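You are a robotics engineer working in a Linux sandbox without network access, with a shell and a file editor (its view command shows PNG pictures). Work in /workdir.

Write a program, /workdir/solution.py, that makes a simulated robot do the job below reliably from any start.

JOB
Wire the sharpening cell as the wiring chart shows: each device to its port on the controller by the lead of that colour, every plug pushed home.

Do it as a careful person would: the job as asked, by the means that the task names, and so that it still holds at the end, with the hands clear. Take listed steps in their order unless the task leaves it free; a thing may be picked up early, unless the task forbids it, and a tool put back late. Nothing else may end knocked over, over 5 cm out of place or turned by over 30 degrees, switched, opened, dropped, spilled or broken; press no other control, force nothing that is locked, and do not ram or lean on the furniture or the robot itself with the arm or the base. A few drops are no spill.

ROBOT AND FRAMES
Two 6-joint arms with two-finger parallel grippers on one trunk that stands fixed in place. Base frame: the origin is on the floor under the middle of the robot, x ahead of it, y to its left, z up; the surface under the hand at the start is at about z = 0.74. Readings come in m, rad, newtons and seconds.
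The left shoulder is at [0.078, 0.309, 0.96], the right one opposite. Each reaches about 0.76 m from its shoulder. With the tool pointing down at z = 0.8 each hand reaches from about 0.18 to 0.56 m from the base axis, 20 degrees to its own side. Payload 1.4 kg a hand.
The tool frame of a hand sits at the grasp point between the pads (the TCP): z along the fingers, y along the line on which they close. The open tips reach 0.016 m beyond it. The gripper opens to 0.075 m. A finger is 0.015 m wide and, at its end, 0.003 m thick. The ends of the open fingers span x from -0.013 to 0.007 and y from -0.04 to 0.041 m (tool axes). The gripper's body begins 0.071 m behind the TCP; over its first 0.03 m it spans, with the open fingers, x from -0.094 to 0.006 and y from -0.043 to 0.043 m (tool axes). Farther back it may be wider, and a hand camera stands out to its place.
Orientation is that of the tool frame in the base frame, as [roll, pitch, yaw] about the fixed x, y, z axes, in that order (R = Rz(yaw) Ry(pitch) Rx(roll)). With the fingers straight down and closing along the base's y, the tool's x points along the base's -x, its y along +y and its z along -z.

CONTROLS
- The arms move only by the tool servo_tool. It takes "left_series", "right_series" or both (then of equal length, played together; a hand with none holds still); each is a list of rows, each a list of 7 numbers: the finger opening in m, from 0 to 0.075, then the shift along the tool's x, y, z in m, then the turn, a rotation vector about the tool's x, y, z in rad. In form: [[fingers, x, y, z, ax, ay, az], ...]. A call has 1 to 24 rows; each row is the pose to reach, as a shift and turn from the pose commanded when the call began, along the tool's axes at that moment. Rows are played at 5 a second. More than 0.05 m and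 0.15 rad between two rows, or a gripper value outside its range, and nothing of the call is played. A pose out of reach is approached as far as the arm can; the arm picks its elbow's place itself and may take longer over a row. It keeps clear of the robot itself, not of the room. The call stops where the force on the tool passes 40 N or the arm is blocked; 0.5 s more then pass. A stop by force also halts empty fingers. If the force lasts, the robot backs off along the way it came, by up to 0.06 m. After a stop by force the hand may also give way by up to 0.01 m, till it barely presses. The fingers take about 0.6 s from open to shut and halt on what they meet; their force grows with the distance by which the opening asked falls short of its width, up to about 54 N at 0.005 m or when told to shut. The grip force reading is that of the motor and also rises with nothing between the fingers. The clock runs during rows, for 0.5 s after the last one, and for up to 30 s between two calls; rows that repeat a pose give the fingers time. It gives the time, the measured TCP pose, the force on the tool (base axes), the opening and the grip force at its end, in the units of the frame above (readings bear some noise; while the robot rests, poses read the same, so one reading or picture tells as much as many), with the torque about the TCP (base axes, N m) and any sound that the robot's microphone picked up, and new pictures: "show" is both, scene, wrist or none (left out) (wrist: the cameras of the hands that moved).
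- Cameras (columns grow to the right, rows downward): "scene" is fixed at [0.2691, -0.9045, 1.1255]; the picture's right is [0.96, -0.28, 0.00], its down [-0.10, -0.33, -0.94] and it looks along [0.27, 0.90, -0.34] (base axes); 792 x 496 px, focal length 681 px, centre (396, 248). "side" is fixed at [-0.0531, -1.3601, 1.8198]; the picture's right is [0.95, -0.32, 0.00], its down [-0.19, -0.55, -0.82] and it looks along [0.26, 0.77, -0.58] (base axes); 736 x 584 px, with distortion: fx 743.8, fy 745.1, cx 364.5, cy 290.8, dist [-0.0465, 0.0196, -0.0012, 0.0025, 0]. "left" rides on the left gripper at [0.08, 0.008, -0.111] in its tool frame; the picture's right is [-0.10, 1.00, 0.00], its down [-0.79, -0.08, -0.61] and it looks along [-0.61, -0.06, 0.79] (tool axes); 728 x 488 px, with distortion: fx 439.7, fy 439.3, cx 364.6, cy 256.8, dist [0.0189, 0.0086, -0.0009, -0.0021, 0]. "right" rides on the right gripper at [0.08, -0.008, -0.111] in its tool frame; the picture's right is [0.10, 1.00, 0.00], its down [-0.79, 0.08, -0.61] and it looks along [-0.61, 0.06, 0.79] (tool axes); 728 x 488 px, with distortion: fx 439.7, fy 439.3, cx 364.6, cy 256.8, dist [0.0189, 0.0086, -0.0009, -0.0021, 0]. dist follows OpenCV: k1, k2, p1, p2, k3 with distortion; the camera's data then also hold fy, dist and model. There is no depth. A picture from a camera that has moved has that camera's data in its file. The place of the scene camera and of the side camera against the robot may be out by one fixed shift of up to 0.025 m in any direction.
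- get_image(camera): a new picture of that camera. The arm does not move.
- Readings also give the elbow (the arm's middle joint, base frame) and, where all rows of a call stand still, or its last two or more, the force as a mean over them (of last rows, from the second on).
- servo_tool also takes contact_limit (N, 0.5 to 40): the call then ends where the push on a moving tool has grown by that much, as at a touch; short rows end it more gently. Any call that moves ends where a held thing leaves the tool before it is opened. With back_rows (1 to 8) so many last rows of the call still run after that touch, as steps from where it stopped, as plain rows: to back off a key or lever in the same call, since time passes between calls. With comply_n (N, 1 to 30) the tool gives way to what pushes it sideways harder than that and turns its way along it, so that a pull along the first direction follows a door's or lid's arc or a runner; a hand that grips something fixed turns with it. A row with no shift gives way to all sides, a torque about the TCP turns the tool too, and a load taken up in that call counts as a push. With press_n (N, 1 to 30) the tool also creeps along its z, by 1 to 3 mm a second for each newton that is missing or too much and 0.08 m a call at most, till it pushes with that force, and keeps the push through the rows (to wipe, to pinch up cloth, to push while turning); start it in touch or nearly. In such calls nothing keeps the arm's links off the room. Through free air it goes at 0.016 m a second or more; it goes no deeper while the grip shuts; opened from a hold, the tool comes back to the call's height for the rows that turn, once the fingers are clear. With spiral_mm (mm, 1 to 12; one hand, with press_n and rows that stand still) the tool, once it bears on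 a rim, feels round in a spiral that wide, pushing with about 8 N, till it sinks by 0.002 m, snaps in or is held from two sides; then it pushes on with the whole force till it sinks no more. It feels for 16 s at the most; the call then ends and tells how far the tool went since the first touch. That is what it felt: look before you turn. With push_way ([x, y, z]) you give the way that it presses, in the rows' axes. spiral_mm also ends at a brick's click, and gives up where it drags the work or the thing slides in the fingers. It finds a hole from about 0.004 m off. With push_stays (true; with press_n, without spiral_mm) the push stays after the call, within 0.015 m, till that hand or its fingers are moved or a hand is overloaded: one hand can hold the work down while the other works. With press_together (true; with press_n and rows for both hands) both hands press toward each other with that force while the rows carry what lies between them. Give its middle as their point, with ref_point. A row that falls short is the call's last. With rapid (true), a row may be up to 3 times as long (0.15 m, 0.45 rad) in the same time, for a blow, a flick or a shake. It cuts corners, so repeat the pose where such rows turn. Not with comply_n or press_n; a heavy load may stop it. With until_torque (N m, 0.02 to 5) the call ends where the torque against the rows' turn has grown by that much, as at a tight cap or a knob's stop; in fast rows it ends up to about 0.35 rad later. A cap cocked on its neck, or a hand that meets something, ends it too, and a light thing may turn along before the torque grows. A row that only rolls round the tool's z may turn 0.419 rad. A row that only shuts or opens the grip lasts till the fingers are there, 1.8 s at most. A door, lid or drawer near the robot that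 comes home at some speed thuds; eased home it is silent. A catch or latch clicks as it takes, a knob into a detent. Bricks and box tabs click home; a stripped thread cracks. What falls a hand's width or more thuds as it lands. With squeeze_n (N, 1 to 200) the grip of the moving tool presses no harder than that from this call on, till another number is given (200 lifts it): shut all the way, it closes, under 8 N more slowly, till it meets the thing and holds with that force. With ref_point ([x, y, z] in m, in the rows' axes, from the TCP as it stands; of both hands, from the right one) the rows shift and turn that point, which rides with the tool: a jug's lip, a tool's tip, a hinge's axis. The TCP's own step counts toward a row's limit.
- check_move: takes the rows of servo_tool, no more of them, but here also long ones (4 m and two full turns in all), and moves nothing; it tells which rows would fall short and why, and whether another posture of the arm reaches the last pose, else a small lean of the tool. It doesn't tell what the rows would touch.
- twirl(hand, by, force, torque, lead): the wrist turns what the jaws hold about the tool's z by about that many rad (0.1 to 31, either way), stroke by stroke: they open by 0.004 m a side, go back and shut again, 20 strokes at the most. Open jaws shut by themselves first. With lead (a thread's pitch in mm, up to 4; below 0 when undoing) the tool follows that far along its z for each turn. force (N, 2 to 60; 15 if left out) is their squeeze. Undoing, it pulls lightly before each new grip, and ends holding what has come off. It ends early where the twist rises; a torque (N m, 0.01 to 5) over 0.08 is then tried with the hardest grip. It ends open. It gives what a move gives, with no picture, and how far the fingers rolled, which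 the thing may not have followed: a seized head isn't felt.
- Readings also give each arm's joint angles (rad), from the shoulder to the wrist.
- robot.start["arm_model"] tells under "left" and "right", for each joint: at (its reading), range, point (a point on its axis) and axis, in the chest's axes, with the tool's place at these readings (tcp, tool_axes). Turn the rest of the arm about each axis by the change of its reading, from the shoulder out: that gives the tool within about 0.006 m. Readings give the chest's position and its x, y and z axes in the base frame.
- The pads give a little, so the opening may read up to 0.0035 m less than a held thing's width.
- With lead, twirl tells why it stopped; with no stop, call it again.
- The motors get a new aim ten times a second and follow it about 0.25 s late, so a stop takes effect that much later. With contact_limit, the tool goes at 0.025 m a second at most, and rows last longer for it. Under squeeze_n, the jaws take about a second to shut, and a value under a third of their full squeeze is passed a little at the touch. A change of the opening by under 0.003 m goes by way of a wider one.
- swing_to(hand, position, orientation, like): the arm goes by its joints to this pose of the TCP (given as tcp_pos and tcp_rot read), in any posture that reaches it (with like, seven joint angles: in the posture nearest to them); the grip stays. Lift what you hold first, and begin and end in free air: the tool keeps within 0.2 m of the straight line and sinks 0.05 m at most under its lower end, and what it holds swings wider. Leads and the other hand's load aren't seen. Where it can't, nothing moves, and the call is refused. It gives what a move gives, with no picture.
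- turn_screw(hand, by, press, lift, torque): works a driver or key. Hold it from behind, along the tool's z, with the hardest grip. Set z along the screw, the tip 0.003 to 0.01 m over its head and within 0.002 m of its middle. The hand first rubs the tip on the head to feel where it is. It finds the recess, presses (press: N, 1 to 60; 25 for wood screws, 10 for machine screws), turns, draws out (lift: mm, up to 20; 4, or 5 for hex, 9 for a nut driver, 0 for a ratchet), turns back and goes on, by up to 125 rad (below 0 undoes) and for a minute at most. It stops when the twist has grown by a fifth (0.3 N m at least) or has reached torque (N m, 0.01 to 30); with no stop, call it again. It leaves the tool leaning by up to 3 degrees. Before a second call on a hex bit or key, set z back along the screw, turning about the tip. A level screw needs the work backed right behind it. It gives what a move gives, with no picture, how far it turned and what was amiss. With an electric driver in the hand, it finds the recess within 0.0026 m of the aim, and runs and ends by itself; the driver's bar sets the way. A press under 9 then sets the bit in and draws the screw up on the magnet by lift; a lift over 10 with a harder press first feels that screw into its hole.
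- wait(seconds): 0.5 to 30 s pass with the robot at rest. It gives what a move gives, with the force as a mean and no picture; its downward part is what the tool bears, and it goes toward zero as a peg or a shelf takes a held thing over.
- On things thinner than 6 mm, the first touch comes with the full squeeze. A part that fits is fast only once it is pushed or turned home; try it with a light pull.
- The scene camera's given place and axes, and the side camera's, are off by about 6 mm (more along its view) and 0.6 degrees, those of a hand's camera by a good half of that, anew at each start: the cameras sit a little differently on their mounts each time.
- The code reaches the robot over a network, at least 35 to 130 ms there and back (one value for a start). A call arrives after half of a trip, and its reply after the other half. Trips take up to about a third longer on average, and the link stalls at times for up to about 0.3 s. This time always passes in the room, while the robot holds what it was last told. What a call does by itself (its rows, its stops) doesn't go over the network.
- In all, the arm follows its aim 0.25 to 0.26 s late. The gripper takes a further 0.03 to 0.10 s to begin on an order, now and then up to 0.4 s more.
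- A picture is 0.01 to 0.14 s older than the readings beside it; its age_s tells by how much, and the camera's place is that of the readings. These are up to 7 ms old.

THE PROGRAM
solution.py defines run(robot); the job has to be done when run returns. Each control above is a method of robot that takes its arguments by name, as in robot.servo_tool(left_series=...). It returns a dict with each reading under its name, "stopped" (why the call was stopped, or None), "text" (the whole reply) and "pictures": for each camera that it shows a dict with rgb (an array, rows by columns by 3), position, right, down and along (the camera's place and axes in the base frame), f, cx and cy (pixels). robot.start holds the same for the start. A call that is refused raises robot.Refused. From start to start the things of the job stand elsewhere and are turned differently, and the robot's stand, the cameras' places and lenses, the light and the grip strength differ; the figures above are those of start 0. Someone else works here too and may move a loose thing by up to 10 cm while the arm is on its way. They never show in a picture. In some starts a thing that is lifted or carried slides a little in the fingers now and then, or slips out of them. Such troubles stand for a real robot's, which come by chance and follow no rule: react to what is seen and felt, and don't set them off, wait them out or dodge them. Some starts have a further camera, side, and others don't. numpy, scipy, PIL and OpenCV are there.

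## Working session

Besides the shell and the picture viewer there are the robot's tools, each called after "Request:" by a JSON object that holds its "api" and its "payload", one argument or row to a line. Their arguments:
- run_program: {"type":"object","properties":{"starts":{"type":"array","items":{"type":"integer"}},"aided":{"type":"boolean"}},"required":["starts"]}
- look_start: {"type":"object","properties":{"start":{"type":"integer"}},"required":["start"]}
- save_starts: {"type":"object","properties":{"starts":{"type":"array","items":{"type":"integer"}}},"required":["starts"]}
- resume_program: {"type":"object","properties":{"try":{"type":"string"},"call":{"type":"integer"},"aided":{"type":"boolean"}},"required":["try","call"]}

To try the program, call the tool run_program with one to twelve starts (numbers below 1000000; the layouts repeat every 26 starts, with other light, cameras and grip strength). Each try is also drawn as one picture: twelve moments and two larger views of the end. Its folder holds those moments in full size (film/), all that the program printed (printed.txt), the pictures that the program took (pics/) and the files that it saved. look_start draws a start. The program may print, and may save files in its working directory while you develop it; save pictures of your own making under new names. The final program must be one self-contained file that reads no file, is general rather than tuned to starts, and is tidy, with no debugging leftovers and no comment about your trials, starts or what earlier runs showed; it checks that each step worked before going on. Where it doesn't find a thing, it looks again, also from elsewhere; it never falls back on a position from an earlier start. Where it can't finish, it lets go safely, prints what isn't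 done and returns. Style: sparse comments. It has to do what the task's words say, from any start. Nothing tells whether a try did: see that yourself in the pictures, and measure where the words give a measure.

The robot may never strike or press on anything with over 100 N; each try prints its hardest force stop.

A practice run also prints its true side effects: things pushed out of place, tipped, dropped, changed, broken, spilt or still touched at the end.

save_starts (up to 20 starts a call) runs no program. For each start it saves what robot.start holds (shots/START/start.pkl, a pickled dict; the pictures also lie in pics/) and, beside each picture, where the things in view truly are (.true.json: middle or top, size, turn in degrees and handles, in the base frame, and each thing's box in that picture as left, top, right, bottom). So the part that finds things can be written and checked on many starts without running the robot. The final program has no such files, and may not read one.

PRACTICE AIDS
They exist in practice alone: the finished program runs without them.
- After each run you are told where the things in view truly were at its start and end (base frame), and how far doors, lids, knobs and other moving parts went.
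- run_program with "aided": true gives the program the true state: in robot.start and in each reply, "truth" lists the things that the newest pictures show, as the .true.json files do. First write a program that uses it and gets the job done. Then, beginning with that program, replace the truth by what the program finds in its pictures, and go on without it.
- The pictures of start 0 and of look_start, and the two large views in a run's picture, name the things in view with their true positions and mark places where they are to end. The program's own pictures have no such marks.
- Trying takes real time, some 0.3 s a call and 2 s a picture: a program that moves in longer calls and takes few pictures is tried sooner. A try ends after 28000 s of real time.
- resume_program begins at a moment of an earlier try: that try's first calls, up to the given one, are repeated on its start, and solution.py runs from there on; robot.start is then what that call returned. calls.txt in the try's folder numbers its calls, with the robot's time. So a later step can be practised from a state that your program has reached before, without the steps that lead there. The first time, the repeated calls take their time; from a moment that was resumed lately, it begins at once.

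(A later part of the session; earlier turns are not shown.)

View /workdir/tmp/c.png

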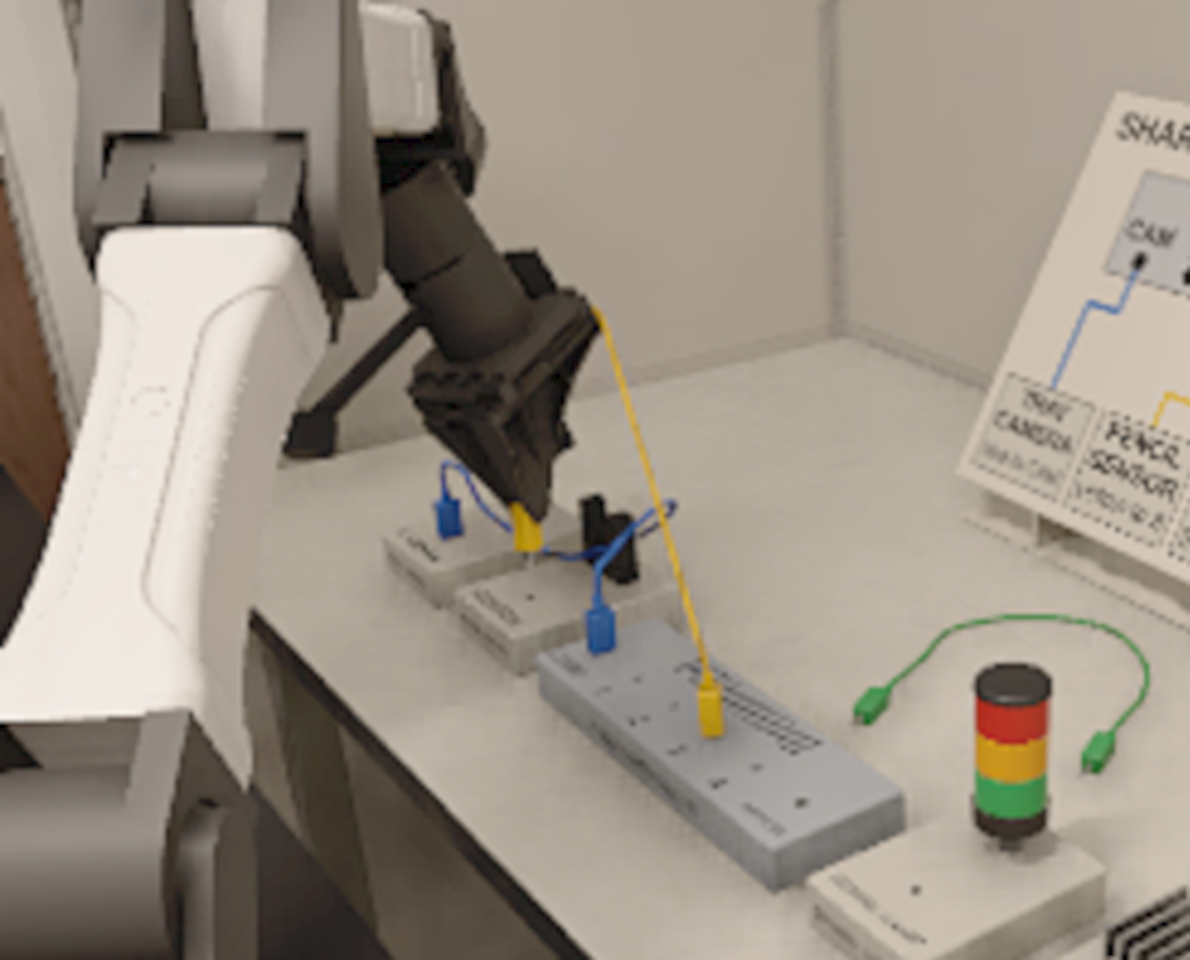

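```bash
cd /workdir && sed -n '1,96p;168,270p' src/f_plan.py
```

```text
FRONT, REAR = 0.002, 0.008
SPREAD, RELEASE, TOWING = 0.012, 0.007, 0.024


def turn_between(A, B):
    return np.arccos(np.clip(((A[..., :3, :3] * B[..., :3, :3]).sum((-1, -2)) - 1) / 2, -1, 1))


def width_in(colour, H):
    """How wide a plug is between the pads."""
    return 2 * (np.abs(H[..., 1, :2]) @ (np.array(PLUGS[colour][0][:2]) - BEVEL) + BEVEL)


def pin_tip(colour):
    half, pin, _ = PLUGS[colour]
    return EZ * (half[2] + pin)


def beside(colour):
    """How far beyond a socket's middle the pin is first set down."""
    return 0.009 + PLUGS[colour][2]


def effort(arm, q):
    """How near many postures come to the joints' limits and to the arm's full length."""
    margin = arm.chain.margin(q)
    return np.where(margin > 0.04, 3 * short(margin, 0.25) + 3 * short(q[:, 2] - arm.chain.lo[2], 0.6), np.inf)


def strain(arm, T, opening):
    """How awkward it is for an arm to work at each pose, by its joints, the things around and earlier failures."""
    q = arm.postures(T)
    cost = effort(arm, q) + 3 * short(arm.chain.margin(arm.postures(shifted(T, 0.03 * EZ))), 0.1)
    ok = np.isfinite(cost) & arm.admitted(np.nan_to_num(q))
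    balls = hand_balls(arm.side, round(opening, 3))
    want = np.clip(0.004 + 0.15 * (0.016 - balls[:, 2]), 0, 0.018)
    balls = placed(T[ok], balls)
    free = (np.minimum(arm.room.clearance(balls), balls[..., 2] - balls[..., 3] - TABLE) / want)[:, 12:].min(1)
    cost[ok] += np.where(free > 0.2, 6 * short(free, 1), np.inf)
    for other in arm.room.tried:
        cost += 3 * short(turn_between(T, other) + 30 * np.linalg.norm(T[:, :3, 3] - other[:3, 3], axis=1), 1.2)
    return np.where(ok, cost, np.inf), q


def seated(cal, socket, colour, yaw):
    return frame(turns(EZ, yaw) @ DOWN, cal.socket(socket) + [0, 0, PLUGS[colour][0][2]])


def insertion(arm, socket, colour, grips):
    """For each grip: how awkward it is at best to put the plug in a socket, and the plug's pose when home."""
    k, yaw = grid(np.arange(len(grips)), np.array([-90, 90] if colour == 'blue' else range(0, 360, 10)) * DEG)
    P, H = seated(arm.cal, socket, colour, yaw), grips[k]
    T = P @ inv(H)
    camera = apply(T, arm.camera)
    away = (P[:, :3, 3] - camera) * [1, 1, 0]
    first = shifted(T, beside(colour) * away / np.linalg.norm(away, axis=1, keepdims=True) + PLUGS[colour][1] * EZ)
    width = 2 * PLUGS[colour][0][1]
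    cost, q = strain(arm, T, width + RELEASE)
    cost = np.maximum(cost, strain(arm, first, width)[0])
    phi = np.arctan2(H[:, 0, 2], H[:, 2, 2])
    cost[(np.abs(phi - 22 * DEG) > 28 * DEG) | (((PAD - H[:, :3, 3]) * H[:, :3, 2]).sum(1) > 0.003)] = np.inf
    ok = np.flatnonzero(np.isfinite(cost))
    for force, price in ((11, np.inf), (15, 4), (20, 1)) if len(ok) else ():
        aims = arm.bent(q[ok], apply(H[ok], pin_tip(colour)), force)
        cost[ok[~arm.admitted(aims) | (arm.chain.margin(aims) < 0.01)]] += price
    cost += ((phi - 22 * DEG) / 0.26) ** 2 + 0.5 * np.nan_to_num(q[:, 4] - np.pi / 2) ** 2 + 0.3 * (1 + T[:, 0, 0])
    cost += 80 * np.maximum(arm.room.under_arch(camera), 0)
    if arm.room.anchor is not None:
        cost += 2.5 * np.maximum(T[:, :3, 0] @ unit((arm.room.anchor - P[0, :3, 3]) * [1, 1, 0]), 0) ** 2
    if arm.room.bow is not None:
        cost += 1.5 * (1 - P[:, :3, :3] @ arm.room.bow[0] @ arm.room.bow[1])
    best = cost.reshape(len(grips), -1).argmin(1) + np.searchsorted(k, np.arange(len(grips)))
    return cost[best], P[best]


def rear_grips(colour):
    """The grips from which a plug can be pushed home, and what speaks against each."""
    phi, psi, depth = grid(np.arange(10, 41, 5) * DEG, np.arange(4) * np.pi / 2, (REAR, REAR - 0.002))
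    return held(phi, psi, depth - PLUGS[colour][0][2]), 500 * (REAR - depth)


def front_grips(colour):
    """The grips that leave a plug's rear free for the other hand, and what speaks against each."""
    phi, psi = grid(np.array([105, 120, -165, -150, -135, -120, -105, -90]) * DEG, np.arange(4) * np.pi / 2)
    return held(phi, psi, PLUGS[colour][0][2] - FRONT), end_on(phi)


def end_on(phi):
    """The cost of holding a plug so that the hand's camera looks along it."""
    return 1.5 * np.cos(phi + 33 * DEG) ** 6


def picking(arm, plug, colour, front):
    """The best way for an arm to take a loose plug by its front or its rear: cost, tool pose and opening.

    The fingers may stand a little askew to the plug, as it turns when they shut.
            + 30 * short(beside, 0.009))
    if len(others):
        cost += 12 * short(cKDTree(others).query(np.concatenate([tips, tips + 0.02 * EZ], 1))[0].min(1), 0.012)
    return cost.min(), T[cost.argmin()]


def crowding(giver, H, taker, grips, colour):
    """For each grip of the taker: how tight it is between the two hands while the plug changes hands."""
    cost = []
    for G in grips:
        worst = np.inf
        for open_giver, open_taker, back_giver, back_taker in ((0, 0, 0, 0), (0, 0.5, 0, 0), (0, 1, 0, 0),
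                                                               (0, 1, 0, 0.01), (0, 1, 0, 0.025),
                                                               (1, 0, 0, 0), (1, 0, 0.012, 0)):
            a = hand_balls(giver.side, round(width_in(colour, H) + open_giver * SPREAD, 4), True)
            b = hand_balls(taker.side, round(width_in(colour, G) + open_taker * SPREAD, 4), True)
            want = 0.004 + 0.07 * (0.032 - a[:, 2, None] - b[:, 2])
            worst = min(worst, (gaps(placed(backed(np.eye(4), back_giver), a),
                                     placed(backed(H @ inv(G), back_taker), b)) / want).min())
        bodies = min(gaps(placed(backed(np.eye(4), back), hand_lumps(giver.side)[2:]),
                          placed(backed(H @ inv(G), 0.03 - back), hand_lumps(taker.side)[2:])).min()
                     for back in (0, 0.03))
        cost.append(8 * short(worst, 1) + 6 * short(bodies, 0.025) + 2 * (G[1, :3] @ H[1, :3]) ** 2
                    if worst > 0.1 else np.inf)
    return np.array(cost)


def meeting(giver, taker, grips, costs, homes, spot, anchor, shun):
    """Where two hands best meet to pass a plug: the cost, the plug's pose and the taker's grip.

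    homes are the plug's later poses by each grip, spot is where the plug had best be, anchor is a point
    that its cable passes, and shun holds poses and grips that did not work.
    """
    rng = np.random.default_rng(len(shun))
    usable = np.flatnonzero(np.isfinite(costs) & (costs < costs.min() + 4))
    if not len(usable):
        return np.inf, None, None
    k = rng.choice(usable, 16000)
    P = frame(Rot.random(len(k), random_state=rng).as_matrix(),
              rng.uniform([0.33, -0.2, 0.89], [0.52, 0.2, 0.97], (len(k), 3)))
    for spread in (0.25, 0.12, 0.06, 0):
        poses = P @ inv(giver.plug), P @ inv(grips[k])
        qa, qb = giver.postures(poses[0]), taker.postures(poses[1])
        cost = costs[k] + effort(giver, qa) + 2 * effort(taker, qb)
        ok = np.flatnonzero(np.isfinite(cost))
        back = [arm.postures(backed(T[ok], 0.05)) for arm, T in zip((giver, taker), poses)]
        fine = np.flatnonzero(np.minimum(giver.chain.margin(back[0]), taker.chain.margin(back[1])) > 0.05)[:1500]
        if not len(fine):
            return np.inf, None, None
        ok = ok[fine]
        P, k, cost, across = P[ok], k[ok], cost[ok], poses[1][ok, :3, 0]
        a, b = giver.lumps(qa[ok])[1], taker.lumps(qb[ok])[1]
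        both = np.concatenate([a[:, :10], b[:, :10]], 1)
        d = np.min([gaps(a, b), gaps(giver.lumps(back[0][fine])[1], b), gaps(a, taker.lumps(back[1][fine])[1])], axis=0)
        d[:, :6, :6] = np.inf
        free = np.minimum(giver.room.clearance(both).min(1), d.min((1, 2)) - 0.015)
        span = np.linalg.norm(anchor - apply(P, TAIL), axis=1)
        bend = (anchor - apply(P, TAIL)) / span[:, None]
        cost += (8 * short(free, 0.05) + np.where(free < 0.015, np.inf, 0)
                 + 3 * short((both[..., 2] - both[..., 3]).min(1) - TOP, 0.13)
                 + ((P[:, :3, 3] - spot) ** 2).sum(1) / 0.15 ** 2
                 + np.maximum(span - 0.2, 0) ** 2 / (0.05 if giver.room.anchor is None else 0.03) ** 2
                 + 0.5 * (1 + (bend * P[:, :3, 2]).sum(1)) + 0.5 * (1 + ((bend - 0.5 * EZ) * across).sum(1))
                 + 0.15 * turn_between(P, giver.T @ giver.plug) ** 2)
        if homes is not None:
            # The cable has to leave the fingers on the side away from the camera.
            sideways = bend - (bend * P[:, :3, 2]).sum(1, keepdims=True) * P[:, :3, 2]
            cost += 0.15 * turn_between(P, homes[k]) ** 2 + 4 * np.maximum((sideways * across).sum(1) + 0.15, 0) ** 2
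        for Q, G in shun:
            cost += (4 * short(turn_between(P, Q) + 5 * np.linalg.norm(P[:, :3, 3] - Q[:3, 3], axis=1), 1.2)
                     + 2.5 * (grips[k, 1, :3] @ G[1, :3] > 0.9))
        best = np.argsort(cost)[:30]
        if spread:
            again = np.tile(best, 30)
            noise = rng.normal(size=(len(again), 6)) * spread * (np.arange(len(again)) >= len(best))[:, None]
            P = frame(Rot.from_rotvec(noise[:, :3]).as_matrix() @ P[again, :3, :3],
                      P[again, :3, 3] + 0.1 * noise[:, 3:])
            k = k[again]
    return cost[best[0]], P[best[0]], grips[k[best[0]]]


def viewpoint(arm, targets, distance, shun=(), slant=0.0):
    """A pose from which the hand camera sees some places clear of the fingers, after its cost.

    slant is the wanted angle from the vertical; shun holds lines of sight to differ from.
    """
    yaw, lean, side = grid(np.arange(-90, 91, 15) * DEG, np.arange(-15, 46, 7.5) * DEG, np.arange(-2, 3) * 12 * DEG)
    mount, R = arm.cal.mount(arm.hand), attitude(yaw, lean, side)
    ray = R @ mount[:3, :3] @ unit([0, -0.3, 1])
    T = frame(R, np.mean(targets, axis=0) - distance * ray - R @ mount[:3, 3])
    T = shifted(T, -ray * (np.maximum(0.925 - T[:, 2, 3], 0) / np.maximum(-ray[:, 2], 0.3))[:, None])
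    q = arm.postures(T)
    cost = 0.4 * effort(arm, q) + 2 * (np.arccos(-ray[:, 2]) - slant) ** 2 + 0.3 * side ** 2 + 0.1 * yaw ** 2
    for other in shun:
        cost += 5 * short(np.linalg.norm(ray - other, axis=1), 0.6)
    ok = np.isfinite(cost)
    if ok.any():
        cameras = T[ok] @ mount
        seen = apply(inv(cameras), targets)
        x, y = np.abs(seen[..., 0] / seen[..., 2]), seen[..., 1] / seen[..., 2]
        hidden = np.clip(np.max([x - 0.68, -0.47 - y, y + 0.2 - 1.2 * x, y - 0.2], axis=0) / 0.1, 0, 1)
        sight = targets + np.linspace(0.1, 0.6, 7)[:, None, None, None] * (cameras[:, None, :3, 3] - targets)
        hidden = np.maximum(hidden,
```

```bash
cd /workdir && grep -E "holds the|SLIP OUT|force" runs/03[5-9]*/log.txt runs/04*/log.txt | cut -c6-210 | sed 's/log.txt//' | head -50
```

```text
037_start30/: 582    ! servo_tool stopped in row 11 (right hand): the force on the tool passed its limit at 51 N (the readings are from after the stop); the commanded pose is now the measured one {'
037_start30/: 586    ! servo_tool stopped in row 5 (right hand): the force on the tool passed its limit at 582 N (the readings are from after the stop); the commanded pose is now the measured one {}
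039_start39/: 801    ! servo_tool stopped in row 9 (left hand): the force on the tool passed its limit at 40 N (the readings are from after the stop); the commanded pose is now the measured one {}
039_start39/: 806    ! servo_tool stopped in row 5 (left hand): the force on the tool passed its limit at 40 N (the readings are from after the stop); the commanded pose is now the measured one {}
039_start39/:1267 ATTEMPT failed something holds the red plug back 
039_start39/:1529    ! servo_tool stopped in row 6 (right hand): the force on the tool passed its limit at 47 N (the readings are from after the stop); the commanded pose is now the measured one {}
039_start39/:1535    ! servo_tool stopped in row 6 (right hand): the force on the tool passed its limit at 45 N (the readings are from after the stop); the commanded pose is now the measured one {}
039_start39/:1541    ! servo_tool stopped in row 6 (right hand): the force on the tool passed its limit at 46 N (the readings are from after the stop); the commanded pose is now the measured one {}
039_start39/:1547    ! servo_tool stopped in row 6 (right hand): the force on the tool passed its limit at 47 N (the readings are from after the stop); the commanded pose is now the measured one {}
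039_start42/: 178 ATTEMPT failed something holds the green plug back 
039_start44/:1044    ! servo_tool stopped in row 14 (left hand): the force on the tool passed its limit at 64 N (the readings are from after the stop); the commanded pose is now the measured one {}
039_start45/: 112    ! servo_tool stopped in row 3 (right hand): the force on the tool passed its limit at 40 N (the readings are from after the stop); the commanded pose is now the measured one {'h
040_start53/: 263    ! servo_tool stopped in row 9 (left hand): the force on the tool passed its limit at 40 N (the readings are from after the stop); the commanded pose is now the measured one {}
040_start53/: 269    ! servo_tool stopped in row 8 (left hand): the force on the tool passed its limit at 41 N (the readings are from after the stop); the commanded pose is now the measured one {}
040_start67/:1066    ! servo_tool stopped in row 4 (right hand): the force on the tool passed its limit at 40 N (the readings are from after the stop); the commanded pose is now the measured one {'h
040_start67/:1565    ! servo_tool stopped in row 14 (left hand): the force on the tool passed its limit at 44 N (the readings are from after the stop); the commanded pose is now the measured one {}
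040_start72/:1356    ! servo_tool stopped in row 5 (right hand): the force on the tool passed its limit at 40 N (the readings are from after the stop); the commanded pose is now the measured one {'h
040_start72/:1375    ! servo_tool stopped in row 1 (right hand): the force on the tool passed its limit at 40 N (the readings are from after the stop); the commanded pose is now the measured one {}
040_start72/:1385 ATTEMPT failed something holds the red plug back 
041_start119/: 668 SLIP OUT left (0.339 -0.113 0.849) (0.237 -0.047 0.911) 49
041_start86/: 812 ATTEMPT failed something holds the red plug back 
041_start93/: 410    ! servo_tool stopped in row 1 (right hand): the force on the tool passed its limit at 40 N (the readings are from after the stop); the commanded pose is now the measured one {}
042_start1004/: 892 SLIP OUT left (0.463 -0.000 0.901) (0.484 0.115 0.972) 34
042_start1004/: 897 SLIP OUT left (0.408 -0.140 0.897) (0.420 -0.008 0.935) 24
042_start1009/:  84    ! servo_tool stopped in row 5 (right hand): the force on the tool passed its limit at 40 N (the readings are from after the stop); the commanded pose is now the measured one {
042_start1009/: 108 ATTEMPT failed something holds the green plug back 
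042_start1009/: 531 ATTEMPT failed something holds the yellow plug back 
042_start1009/: 549 ATTEMPT failed something holds the yellow plug back 
042_start1009/: 568 ATTEMPT failed something holds the yellow plug back 
042_start1009/: 663 ATTEMPT failed something holds the yellow plug back 
042_start1009/: 681 ATTEMPT failed something holds the yellow plug back 
042_start1009/: 699 ATTEMPT failed something holds the yellow plug back 
042_start1009/: 822 SLIP OUT right (0.484 -0.010 0.900) (0.392 -0.073 0.980) 10
042_start1009/: 828 SLIP OUT right (0.501 0.002 0.894) (0.419 -0.081 0.966) 4
042_start1009/:1070 ATTEMPT failed something holds the yellow plug back 
042_start1009/:1097 ATTEMPT failed something holds the yellow plug back 
043_start1015/: 198 ATTEMPT failed something holds the green plug back 
043_start1015/: 217 ATTEMPT failed something holds the green plug back 
043_start1019/: 734 ATTEMPT failed something holds the green plug back 
044_start1031/:1165 SLIP OUT right (0.487 0.035 0.899) (0.468 -0.088 0.957) 20
```

```bash
cd /workdir && for x in "041_start119 660 690" "042_start1004 880 915" "042_start1009 812 840" "044_start1031 1155 1180" "037_start30 570 595"; do set -- $x; echo == $1; awk -v a=$2 -v b=$3 '$1>=a && $1<=b' runs/$1/log.txt | grep -vE "label|  fit|  option|stands|stubs" | cut -c1-170 | head -22; done
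```

```text
== 041_start119
 662   UP r -0.14 0 tilt 1
 662    ! servo_tool None {'heard': 'snap'}
 665 push 4:-2.2 8:-5.2 11:-10.9 relaxed -8.22 True TRUE (-6.9 -0.8 1.6) tilt 1 yaw -31.0
 665 DONE red MOTOR (0.875 -0.484 -0.020)
 668 climb left 0.88 (2.2 11.9 -31.5) (3.3 -1.7 -13.9) False
 668 SLIP OUT left (0.339 -0.113 0.849) (0.237 -0.047 0.911) 49
 668   slip 0 24.00 0.85
 671 climb left 0.88 (-2.4 4.1 -8.7) (-0.4 -0.6 -2.0) False
 672 climb left 0.92 (-0.3 2.0 -1.5) (0.3 -0.4 -1.7) False
 679 find red 0 right [] 1 TRUE [0.355, -0.136, 0.784] t2 y-31.0 z[0.76, 0.807] [0.55, -0.313, 0.746] t90 y5.0 z[0.74, 0.753]
 682 find red 1 right ['(0.542 -0.315 0.747)'] 0 TRUE [0.355, -0.136, 0.784] t2 y-31.0 z[0.76, 0.807] [0.55, -0.313, 0.746] t90 y5.0 z[0.74, 0.753]
 682     overlain (0.000) 0
 682     overlain (0.000) 0
 682 plan red relay 10.49 (0.542 -0.315 0.747) (0.089 -0.996 0.000) right rear
 682     overlain (0.000) 0
 682 aim 3.78 [phi 90.0 psi 180 s -7.5 off -0.0 y 0.0] skew -3.335e-16 tilt -7.017e-15 q2 1.11
 684   again 1.03 (0.543 -0.313 0.745) (0.093 -0.996 -0.007) (-1.000 0.001)
 684     overlain (0.000) 0
 684 aim 3.79 [phi 90.0 psi 180 s -7.5 off -0.0 y -0.0] skew -1.024e-16 tilt -7.017e-15 q2 1.11
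 689 low (-0.1 -2.6 -1.6) 1.00 0 TRUE (-7.2 -3.1 -1.0) tilt 90 yaw 5.0
== 042_start1004
 884 shift red (0.477 -0.086 0.747) 4 741 941 5.04
 890 tow left (0.485 0.004 0.838) (-1.0 -0.3 0.3) gap 0.0021
 890 tow to (0.551 -0.034 0.773) 1.38 1.00 0 0.52
 891 climb left 0.88 (-3.4 -1.4 -2.1) (2.7 -4.2 -1.6) False
 892 climb left 0.92 (-17.8 -4.5 -13.8) (-8.6 1.4 -6.2) False
 892 SLIP OUT left (0.463 -0.000 0.901) (0.484 0.115 0.972) 34
 892   slip -15.00 24.00 0.85
 895 climb left 0.84 (-3.6 4.8 -3.5) (0.2 1.4 -2.1) False
 896 climb left 0.88 (-4.8 7.8 -10.8) (0.2 1.7 -2.4) False
 897 climb left 0.92 (-1.3 18.2 -18.2) (-1.2 3.5 -5.5) False
 897 SLIP OUT left (0.408 -0.140 0.897) (0.420 -0.008 0.935) 24
 897   slip -30.00 24.00 0.85
 898    ! servo_tool None {'heard': 'pop'}
 905 climb left 0.84 (-0.1 0.3 -1.1) (-0.1 -0.4 -1.4) False
 906 climb left 0.88 (0.2 0.3 -1.2) (0.3 -0.7 -1.8) False
 907 climb left 0.92 (1.0 -0.2 -1.6) (-0.3 -0.1 -1.6) False
 913 find red 0 right [] 1 
 915 find red 1 right ['(0.524 -0.043 0.747)'] 1 
 915     overlain (0.000) 0
 915     overlain (0.000) 0
 915     overlain (0.000) 0
 915     overlain (0.000) 0
== 042_start1009
 818 tow right (0.508 -0.004 0.768) (-2.4 -2.0 -3.5) gap 0.0018
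 818 tow to (0.520 0.070 0.765) 1.31 1.00 0.52 0.26
 819 climb right 0.81 (-0.332 0.030 -0.515) (0.8 0.1 -2.6) False
 820 climb right 0.84 (-0.1 -0.2 -1.5) (1.4 0.6 -1.5) False
 821 climb right 0.88 (-5.2 -3.7 -7.8) (-0.3 0.7 -2.7) False
 822 climb right 0.92 (-14.7 -0.4 -14.8) (-8.0 -2.8 -5.0) False
 822 SLIP OUT right (0.484 -0.010 0.900) (0.392 -0.073 0.980) 10
 822   slip -30.00 36.00 0.85
 825 climb right 0.81 (-17.7 0.9 -3.3) (-1.7 -0.4 -1.5) False
 826 climb right 0.84 (-8.5 -3.5 -8.0) (0.2 -0.5 -3.0) False
 827 climb right 0.88 (-11.5 -4.8 -12.6) (3.0 2.7 -1.2) False
 828 climb right 0.92 (-20.6 -6.5 -20.9) (4.7 3.6 -2.8) False
 828 SLIP OUT right (0.501 0.002 0.894) (0.419 -0.081 0.966) 4
 828   slip -45.00 36.00 0.85
 836 climb right 0.84 (-0.871 -0.562 -0.924) (0.2 -0.1 -1.5) False
 837 climb right 0.88 (-0.139 -0.422 -0.755) (-0.2 0.0 -1.5) False
 838 climb right 0.92 (0.789 0.197 0.557) (0.6 -0.8 -1.4) False
== 044_start1031
1155 low (-1.8 1.2 -1.2) 0.87 0.13 
1159 touch (0.607 -0.521 0.281) load (0.000 0.000 0.000 0.000 0.000 0.000)
1160 shut right [phi 105.1 psi 180 s -6.7 off 0.4 y 0.7] 0.0159 None
1162 in hand right [phi 105.1 psi 180 s -6.7 off 0.4 y 0.0] -> [phi 115.0 psi -180 s -7.0 off 3.2 y -0.1] 0.93 0.0158 
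1162 meet right 3.79 (0.422 0.051 0.930) (-0.684 -0.678 -0.269) [phi -120.0 psi -90 s 11.0 off 0.0 y 0.0] q2 1.39 1.93
1163 climb right 0.84 (-0.5 -0.7 -1.1) (0.700 0.200 -1.000) True
1164 climb right 0.88 (-0.5 -0.7 -2.0) (0.0 0.5 -2.1) True
1165 climb right 0.92 (-2.0 -1.8 -15.7) (-2.0 -2.1 -1.6) True
1165 SLIP OUT right (0.487 0.035 0.899) (0.468 -0.088 0.957) 20
1165   slip 15.00 36.00 0.85
1168 climb right 0.92 (-2.6 -2.1 -4.6) (-1.4 0.6 -2.6) True
1170 in hand right [phi 115.0 psi -180 s -7.0 off 3.2 y -0.1] -> [phi 115.1 psi -180 s -6.9 off 3.4 y 0.0] 0.74 0.0159 
1174 take (2.9 0.7 1.6) 3.15 0.54 0 
1176 take (-1.5 -0.4 -1.8) 1.08 0.61 0 
1180 at (0.588 0.036 -0.306) giver moved 0.47 load (0.000 0.000 0.000 0.000 0.000 0.000)
== 037_start30
 571 take (-3.3 -1.3 1.0) 1.73 0.45 0.07895 TRUE (-7.3 -1.5 1.4) tilt 65 yaw 78.0
 579 at (-7.0 0.8 8.6) giver moved 7.07 load (-20.0 2.8 0.0 -55.7 52.5 -9.6)
 579 RETAKE the hands did not meet to pass the yellow plug
 582    ! servo_tool stopped in row 11 (right hand): the force on the tool passed its limit at 51 N (the readings are from after the stop); the commanded pose is now the 
 584 SETBACK yellow the right arm was stopped on its way 
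 586    ! servo_tool stopped in row 5 (right hand): the force on the tool passed its limit at 582 N (the readings are from after the stop); the commanded pose is now the 
 589 lay down (0.436 0.008 0.766) -0.13
```

```bash
cd /workdir && md5sum solution.py old/final_045.py && wc -l solution.py src/*
```

```text
459b207ef7921ccabb475da0e9e10d9d  solution.py
459b207ef7921ccabb475da0e9e10d9d  old/final_045.py
  2420 solution.py
   170 src/a_kin.py
   291 src/b_vision.py
   194 src/c_calib.py
   115 src/d_room.py
   348 src/e_arm.py
   273 src/f_plan.py
   333 src/g_find.py
   421 src/h_hands.py
   330 src/i_job.py
    94 src/x_dev.py
  4989 total
```

```bash
cd /workdir && cat src/e_arm.py
```

```text
OPEN = 0.075
TAIL, LEASH = np.array([0, 0, -0.05]), 0.26
# How far a joint's aim must lead it before it moves, backward and forward: unloaded, and per N m of load.
FRICTION = np.array([[-9.5, -7.5, -9.0, -9.5, -11.0, -11.0], [9.0, 5.8, 5.0, 8.0, 11.0, 10.5]]) / 1000
LOAD_FRICTION = np.array([[0, -2.4, -1.6, -12.0, -45.0, 0], [0, 1.7, 1.8, 8.5, 42.0, 0]]) / 1000
PLAY = np.array([0.003, 0, 0, 0, 0, 0])
JITTER = np.array([0.0015, 0.0028, 0.0038, 0.003, 0.0022, 0.0022])
MOST_LOAD = np.array([0.02, 0.025, 0.025, 0.06, 0.06, 0.03])
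SUBSETS = np.array([[k >> j & 1 for j in range(6)] for k in range(1, 64)])
STIFFNESS = np.array([80.0, 80, 80, 10, 10, 10])


class Setback(Exception):
    """A step did not work out; the job may try again."""


class Awkward(Setback):
    """A plug cannot be picked up as it lies."""


TROUBLE = (Setback, ArithmeticError, LookupError, TypeError, ValueError, cv2.error)


def attempt(step, *arguments):
    """Carries out a step; returns whether it worked."""
    try:
        step(*arguments)
    except TROUBLE:
        say('ATTEMPT failed', sys.exc_info()[1], '' if isinstance(sys.exc_info()[1], Setback) else 'CRASH ' + traceback.format_exc()[-900:].replace('\n', '|'))  #D
        return False
    return True


class Arm:
    """One arm, driven through its joints' friction. Poses are true ones, by the calibration."""

    def __init__(self, robot, hand, chain, room):
        self.robot, self.hand, self.chain, self.room, self.cal = robot, hand, chain, room, room.cal
        self.other = self.plug = None
        self.side = 1 if hand == 'left' else -1
        self.camera = hand_lumps(self.side)[-1, :3]
        self.q, self.motors, self.way = chain.q0.copy(), chain.q0.copy(), np.zeros(6)
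        self.aim, self.aim_q = chain.fk(chain.q0), chain.q0.copy()
        self.grit, self.load = np.ones((2, 6)), np.zeros(6)
        self.opening, self.snapped, self.springy = OPEN, False, False
        self.read(robot.start)

    def read(self, reply):
        hand = self.hand
        q = np.array(reply[hand + '_joint angles'])[JOINTS]
        T, J = self.chain.jacobian(q)
        R = Rot.from_euler('xyz', reply[hand + '_tcp_rot']).as_matrix()
        trust = np.array([1 / 0.00015] * 3 + [1 / 0.001] * 3)
        e = np.r_[reply[hand + '_tcp_pos'] - T[:3, 3], rotvec(R @ T[:3, :3].T)] * trust
        J = J * trust[:, None]
        q = q + np.linalg.solve(J.T @ J + np.eye(6) / 0.0008 ** 2, J.T @ e)
        # Which side of its play each joint lies on: the one that it is pulled to, or else as far as it has crossed.
        lag = self.aim_q - q
        self.way = np.where(np.abs(lag) > 0.006, np.sign(lag), np.clip(self.way + (q - self.motors) / 0.003, -1, 1))
        self.motors, self.q, self.reply = q, q - PLAY * self.way, reply
        self.gap = reply[hand + '_finger_gap']
        self.snapped |= 'snap' in str(reply.get('heard'))
        self.room.popped |= 'pop' in str(reply.get('heard'))

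    @property
    def T(self):
        return self.cal.tool(self.hand, self.q, self.way)

    def joints(self, T, margin=0.03):
        q = self.cal.joints(self.hand, T)
        return q if self.chain.margin(q) > margin else None

    def postures(self, T):
        return self.chain.ik(inv(self.cal.foot(self.hand)) @ T) - self.cal.x[self.hand][:6]

    def lumps(self, q):
        """For many postures: the tool's pose, and spheres: 6 round the hand, 4 the forearm and 4 the upper arm."""
        T, points = self.chain.skeleton(q + self.cal.x[self.hand][:6])
        foot = self.cal.foot(self.hand)
        T, points = foot @ T, apply(foot, points)
        elbow, shoulder = points[:, :1], np.r_[self.chain.foot, self.chain.shoulder[1]]
        fore = elbow + np.linspace(0, 1, 4)[:, None] * (points[:, 1:2] - elbow)
        upper = shoulder + np.linspace(0, 0.75, 4)[:, None] * (elbow - shoulder)
        return T, np.concatenate([placed(T, hand_lumps(self.side)), np.insert(fore, 3, 0.05, axis=2),
                                  np.insert(upper, 3, (0.07, 0.055, 0.055, 0.055), axis=2)], 1)

    def admitted(self, q):
        """For many postures: whether the robot lets the camera come that near to its stand."""
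        camera = apply(self.chain.skeleton(q)[0], self.camera)
        return (camera[:, 0] > 0.195) | (camera[:, 2] > 0.88) | (np.abs(camera[:, 1]) > 0.46)

    def bent(self, q, points, force):
        """For many postures: the aims with which a point of the tool bears down with a force."""
        heights = [(self.chain.skeleton(q + 0.001 * d)[0] @ np.insert(points, 3, 1, axis=1)[..., None])[:, 2, 0]
                   for d in np.eye(7, 6)]
        return q - (heights[:6] - heights[6]).T / 0.001 * force / STIFFNESS

    def clearance(self, q, alone=False):
        """For many postures: how far the arm is from the room, from itself and, unless alone, from the other arm."""
        T, lumps = self.lumps(q)
        hand = np.concatenate([placed(T, hand_balls(self.side, round(self.opening, 3))[::3]), lumps[:, 3:6]], 1)
        if self.plug is not None:
            hand = np.concatenate([hand, placed(T @ self.plug, np.array([[0, 0, 0.02, 0.012]]))], 1)
        parts = np.concatenate([hand, lumps[:, 6:10]], 1)
        room = np.minimum(self.room.clearance(parts), parts[..., 2] - parts[..., 3] - TABLE).min(1)
        own = np.concatenate([lumps[:, 10:13] - np.outer((0, 0.005, 0.01), (0, 0, 0, 1)),
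                              0 * lumps[:, :1] + [*self.chain.foot, 0.9, 0.075]], 1)
        other = 1.0 if alone else gaps(lumps, self.other.lumps(self.other.q[None])[1]).min((1, 2))
        return np.minimum(np.minimum(room, gaps(hand, own).min((1, 2))), np.where(self.admitted(q), other, -0.01))

    def slide(self, q, shift):
        """Postures that lead from q along a straight shift, the hand leaning where the joints need it."""
        path, count = [q], int(np.ceil(norm(shift) / 0.02))
        for _ in range(count):
            J = self.chain.jacobian(path[-1])[1] * np.array([1, 1, 1, 0.06, 0.06, 0.06])[:, None]
            free = np.ones(6, bool)
            for _ in range(3):
                step = np.linalg.solve((J * free).T @ (J * free) + 3e-5 * np.eye(6), shift / count @ (J * free)[:3])
                free &= ~((path[-1] + step < self.chain.lo + 0.04) & (step < 0)
                          | (path[-1] + step > self.chain.hi - 0.04) & (step > 0))
            path.append(path[-1] + step * free)
        return path

    def column(self, q, level):
        rise = level - self.cal.tool(self.hand, q)[2, 3]
        return self.slide(q, rise * EZ) if rise > 0.005 else [q]

    def span(self, T):
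        """For many poses of the tool: how far the held plug's cable has to reach to its other, seated end."""
        if self.plug is None or self.room.anchor is None:
            return np.zeros(T.shape[:-2])
        return np.linalg.norm(apply(T @ self.plug, TAIL) - self.room.anchor, axis=-1)

    def route(self, start, goal):
        """Two postures by way of which the arm gets from start to goal without touching anything."""
        rng = np.random.default_rng(0)
        ends = np.array([start, goal])
        need = min(0.025, self.clearance(ends).min() - 0.002)
        leash = max(LEASH, self.span(self.lumps(ends)[0]).max() + 0.005)
        share = np.linspace(0, 1, 9)[:-1, None]
        options = []
        for spread, count in ((0, 1), (0.1, 80), (0.2, 120), (0.35, 200), (0.6, 300)):
            vias = start + np.outer([1 / 3, 2 / 3], goal - start) + spread * rng.normal(size=(count, 2, 6))
            vias = np.clip(vias, self.chain.lo + 0.04, self.chain.hi - 0.04)
            stops = np.insert(vias, [0, 2], ends, axis=1)
            paths = (stops[:, :-1, None] + share * np.diff(stops, axis=1)[:, :, None]).reshape(-1, 6)
            poses = self.lumps(paths)[0].reshape(count, -1, 4, 4)
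            places, pull = poses[..., :3, 3], np.maximum(self.span(poses).max(1) - leash, 0)
            cost = (np.linalg.norm(np.diff(places, axis=1), axis=2).sum(1) + 30 * pull
                    + 0.05 * np.linalg.norm(np.diff(stops, axis=1), axis=2).sum(1))
            cost[self.clearance(paths).reshape(count, -1).min(1) < need] = np.inf
            cost[places[..., 2].min(1) < places[0, [0, -1], 2].min() - 0.03] = np.inf
            best = cost.argmin()
            if np.isfinite(cost[best]):
                options.append((cost[best], list(vias[best])))
                if pull[best] < 0.003:
                    break
        if not options:
            raise Setback('the %s arm finds no free way' % self.hand)
        return cheapest(options)[1]

    def climb(self):
        """Goes straight up in short steps; returns whether nothing held the hand down."""
        for level in np.arange(CRUISE, self.T[2, 3] + 0.015, -0.035)[::-1]:
            path = self.column(self.q, level)
            stopped = self.follow(path, 0.015)
            say('climb', self.hand, level, (self.T - self.cal.tool(self.hand, path[-1]))[:3, 3] * 1e3, np.array(self.reply[self.hand + '_wrist_force']), self.plug is not None)  #D
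            if stopped or self.T[2, 3] < self.cal.tool(self.hand, path[-1])[2, 3] - 0.013:
                return False
        return True

    def slip_out(self):
        """Takes the camera low and forward, out from under a cable that arches over it."""
        turn, tip, height = grid(np.arange(-3, 4) * 15 * DEG, np.arange(4) * 12 * DEG, (0.855, 0.87, 0.885, 0.9))
        R = self.T[:3, :3] @ turns(-EY, tip)
        start = apply(self.T, self.camera) * [1, 1, 0] + np.outer(height, EZ) - R @ self.camera
        way = turns(EZ, turn) @ unit(-self.T[:3, 0] * [1, 1, 0])
        poses = frame(R[:, None], start[:, None] + np.linspace(0.02, 0.17, 6)[:, None] * way[:, None])
        paths = self.postures(poses.reshape(-1, 4, 4))
        free = (self.chain.margin(paths) > 0.03) & (self.clearance(np.nan_to_num(paths)) > 0.002)
        ok = free.reshape(len(R), -1).all(1) & (self.span(poses).max(1) < LEASH)
        say('SLIP OUT', self.hand, self.T[:3, 3], apply(self.T, self.camera), ok.sum())  #D
        if ok.any():
            best = np.where(ok, turn ** 2 + tip ** 2 + 30 * height, np.inf).argmin()
            say('  slip', turn[best] / DEG, tip[best] / DEG, height[best])  #D
            self.follow(paths.reshape(len(R), -1, 6)[best], 0.012)

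    def leave(self):
        """Rises from among the seated leads without pulling on them."""
        for _ in range(2):
            if self.room.under_arch(apply(self.T, self.camera)) < -0.08 or self.climb():
                return
            self.slip_out()

    def travel(self, goal, pace=0.035, short_by=(0, 0, 0), level=CRUISE):
        """Goes up, over and down to a pose, or to one that is shifted from it."""
        q = self.joints(goal, 0.0)
        if q is None:
            raise Setback('the %s arm cannot reach a pose' % self.hand)
        self.leave()
        up, down = self.column(self.q, level), self.column(self.slide(q, np.array(short_by))[-1], level)[::-1]
        if self.follow(up[1:] + self.route(up[-1], down[0]) + down, pace):
            raise Setback('the %s arm was stopped on its way' % self.hand)

    def play(self, aims, **options):
        """Plays joint aims as rows; returns why the robot stopped, or None."""
        for first in range(0, len(aims), 16):
            poses = [self.chain.fk(q) for q in aims[first:first + 16]]
            rows = [[self.opening, *D[:3, 3], *rotvec(D[:3, :3])] for D in (inv(self.aim) @ T for T in poses)]
            try:
                reply = self.robot.servo_tool(**{self.hand + '_series': np.array(rows).tolist()}, **options)
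            except self.robot.Refused:
                reply = dict(self.reply, stopped='refused')
            self.aim, self.aim_q = poses[-1], aims[first + len(poses) - 1]
            self.read(reply)
            self.other.read(reply)
            if reply['stopped'] or any('out of reach' in key for key in reply):
                self.other.rest()
                self.rest(() if 'now the measured' in str(reply['stopped']) else (0.005, 0.015, 0.03))
                return reply['stopped'] or 'out of reach'
        return None

    def rest(self, retreats=()):
        """Makes the commanded pose a known one again after a stop, a little farther from the stand if it must be."""
        for shift in (0.0, *retreats):
            self.aim_q = self.slide(self.motors, np.array([shift, 0, shift]))[-1].copy()
            self.aim = self.chain.fk(self.aim_q)
            try:
                reply = self.robot.swing_to(
                    hand=self.hand, position=self.aim[:3, 3].tolist(),
                    like=list(self.reply[self.hand + '_joint angles']),
                    orientation=Rot.from_matrix(self.aim[:3, :3]).as_euler('xyz').tolist())
            except self.robot.Refused:
                continue
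            self.other.read(reply)
            return self.read(reply)
        self.aim, self.aim_q = self.chain.fk(self.motors), self.motors

    def steps(self, start, end, pace):
        """Joint values from start to end, so close that no row passes the pace (m) or the turning limit."""
        count = 1
        while True:
            qs = [start + (end - start) * k / count for k in range(count + 1)]
            poses = [self.chain.fk(q) for q in qs]
            worst = max(max(d / pace, a / min(0.13, 6 * pace)) for d, a in map(apart, poses, poses[1:]))
            if worst <= 1:
                return qs[1:]
            count = max(count + 1, int(np.ceil(count * worst)))

    def slack(self, q):
        return (FRICTION + LOAD_FRICTION * np.abs(self.chain.weight_torque(q))) * self.grit

    def lead(self, q, step):
        """How far the aims must lie beyond q + step for the joints to make that step."""
        back, forth = self.slack(q)
        return self.load + np.where(step > 0, forth, -back) * np.tanh(step / (0.7 * JITTER))

    def learn_friction(self, before, step):
        """Scales the friction to the lag that a step left; what is beyond that counts as an outer load."""
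        lag, moved = self.aim_q - self.load - self.q, (self.q - before) * np.sign(step)
        for grit, edge in zip(self.grit, self.slack(self.q)):
            telling = (step * edge > 0) & ((moved > 0.003) | (lag / edge > 1))
            wanted = grit * np.where(telling, 0.5 + 0.5 * lag / edge, 1)
            kept = np.clip(wanted, 0.5, 1.6)
            self.load = np.clip(self.load + (wanted - kept) * edge / grit, -MOST_LOAD, MOST_LOAD)
            grit[:] = kept

    def follow(self, path, pace=0.03, **options):
        """Goes through motor angles, leading each joint by its friction."""
        aims, last, aim = [], self.q, self.aim_q
        self.grit += (1 - self.grit) * min(0.2 + 2 * norm(path[-1] - last), 0.8)
        self.load = self.load * max(1 - 8 * norm(path[-1] - last), 0)
        for goal in path:
            step = goal - last
            for q in self.steps(last, goal, pace):
                ahead = np.clip(q + self.lead(q, step), self.chain.lo + 0.002, self.chain.hi - 0.002)
                aims += self.steps(aim, ahead, 0.045)
                last, aim = q, aims[-1]
        before = self.q
        stopped = self.play(aims + [aim], **options)
        if not stopped:
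            self.learn_friction(before, step * (np.abs(step) > 0.004))
        return stopped

    def move(self, goal, pace=0.03, within=None):
        """Goes straight to a pose."""
        start = self.T
        d, a = apart(start, goal)
        count = int(np.ceil(max(d / 0.025, a / 0.2, 1)))
        path = [self.joints(between(start, goal, k / count), 0.0) for k in range(1, count + 1)]
        if path[-1] is None:
            raise Setback('the %s arm cannot reach a pose' % self.hand)
        if self.follow([q for q in path if q is not None], pace) or within and self.settle(goal, within):
            raise Setback('the %s arm was stopped on its way' % self.hand)

    def withdraw(self, back, rise=0.0, pace=0.012):
        self.follow(self.slide(self.q, rise * EZ - back * self.T[:3, 2])[1:], pace)

    def settle(self, goal, within, point=(0, 0, 0.01), tries=7):
        """Nudges the joints until a point of the tool is where the goal pose has it, within so much along each axis."""
        scale = 1 / np.r_[within * np.ones(3), [0.04] * 3]
        for _ in range(tries):
            T = self.T
            e = np.r_[apply(goal, point) - apply(T, point), rotvec(goal[:3, :3] @ T[:3, :3].T)] * scale
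            if VERBOSE[0]: say('  settle', e / scale * 1e3, 'lag', (self.aim_q - self.q) * 1e3)  #D
            if norm(e) < 1:
                break
            _, p, a = self.chain.links(self.q)
            J = np.vstack([np.cross(a, apply(T, point) - p).T, a.T]) * scale[:, None] * SUBSETS[:, None]
            Jt = np.swapaxes(J, 1, 2)
            steps = np.linalg.solve(Jt @ J + np.eye(6) * 30, (Jt @ e)[..., None])
            jitter = np.minimum(JITTER, 0.6 * np.abs(steps[..., 0]) + 0.3 * JITTER)
            expected = ((J @ steps)[..., 0] - e) ** 2 + ((J * jitter[:, None]) ** 2).sum(2)
            step = 0.9 * steps[expected.sum(1).argmin(), :, 0]
            before, idle = self.q, np.clip(self.aim_q - self.q, *(self.load + 0.6 * self.slack(self.q)))
            aim = before + np.where(step != 0, step + self.lead(before, step), idle)
            stopped = self.play(self.steps(self.aim_q, aim, 0.045) + [aim])
            if stopped:
                return stopped
            self.learn_friction(before, step)
        return None

    def press(self, force, point, ahead=0.002):
        """Bears straight down with a point of the tool."""
        T, p, a = self.chain.links(self.q)
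        J = np.vstack([np.cross(a, apply(T, point) - p).T, a.T])
        step = np.linalg.solve(J, [0, 0, -ahead, 0, 0, 0])
        aim = self.q + step + self.lead(self.q, step) - J[2] * force / STIFFNESS
        return self.play(self.steps(self.aim_q, aim, 0.018) + [aim])

    def relax(self):
        for share in (0.5, 0.0):
            self.play(self.steps(self.aim_q, self.q + share * (self.aim_q - self.q), 0.018))

    def grip(self, opening, rows=2, **options):
        self.opening = min(opening, OPEN)
        return self.play([self.aim_q] * rows, **options)

    def look(self):
        view = View(self.robot.get_image(camera=self.hand)['pictures'][self.hand])
        view.hand, view.q, view.way = self.hand, self.q.copy(), self.way.copy()
        self.cal.locate(view)
        view.hands = placed(inv(view.T), np.vstack([
            placed(arm.T, hand_balls(arm.side, round(arm.gap + 0.001, 4), True) + [0, 0, 0, margin])
            for arm, margin in ((self, 0.0007), (self.other, 0.003))]))
        view.blocks = self.room.blocks(plugs=False)
        view.call = CALLS[0]  #D
        return view
```

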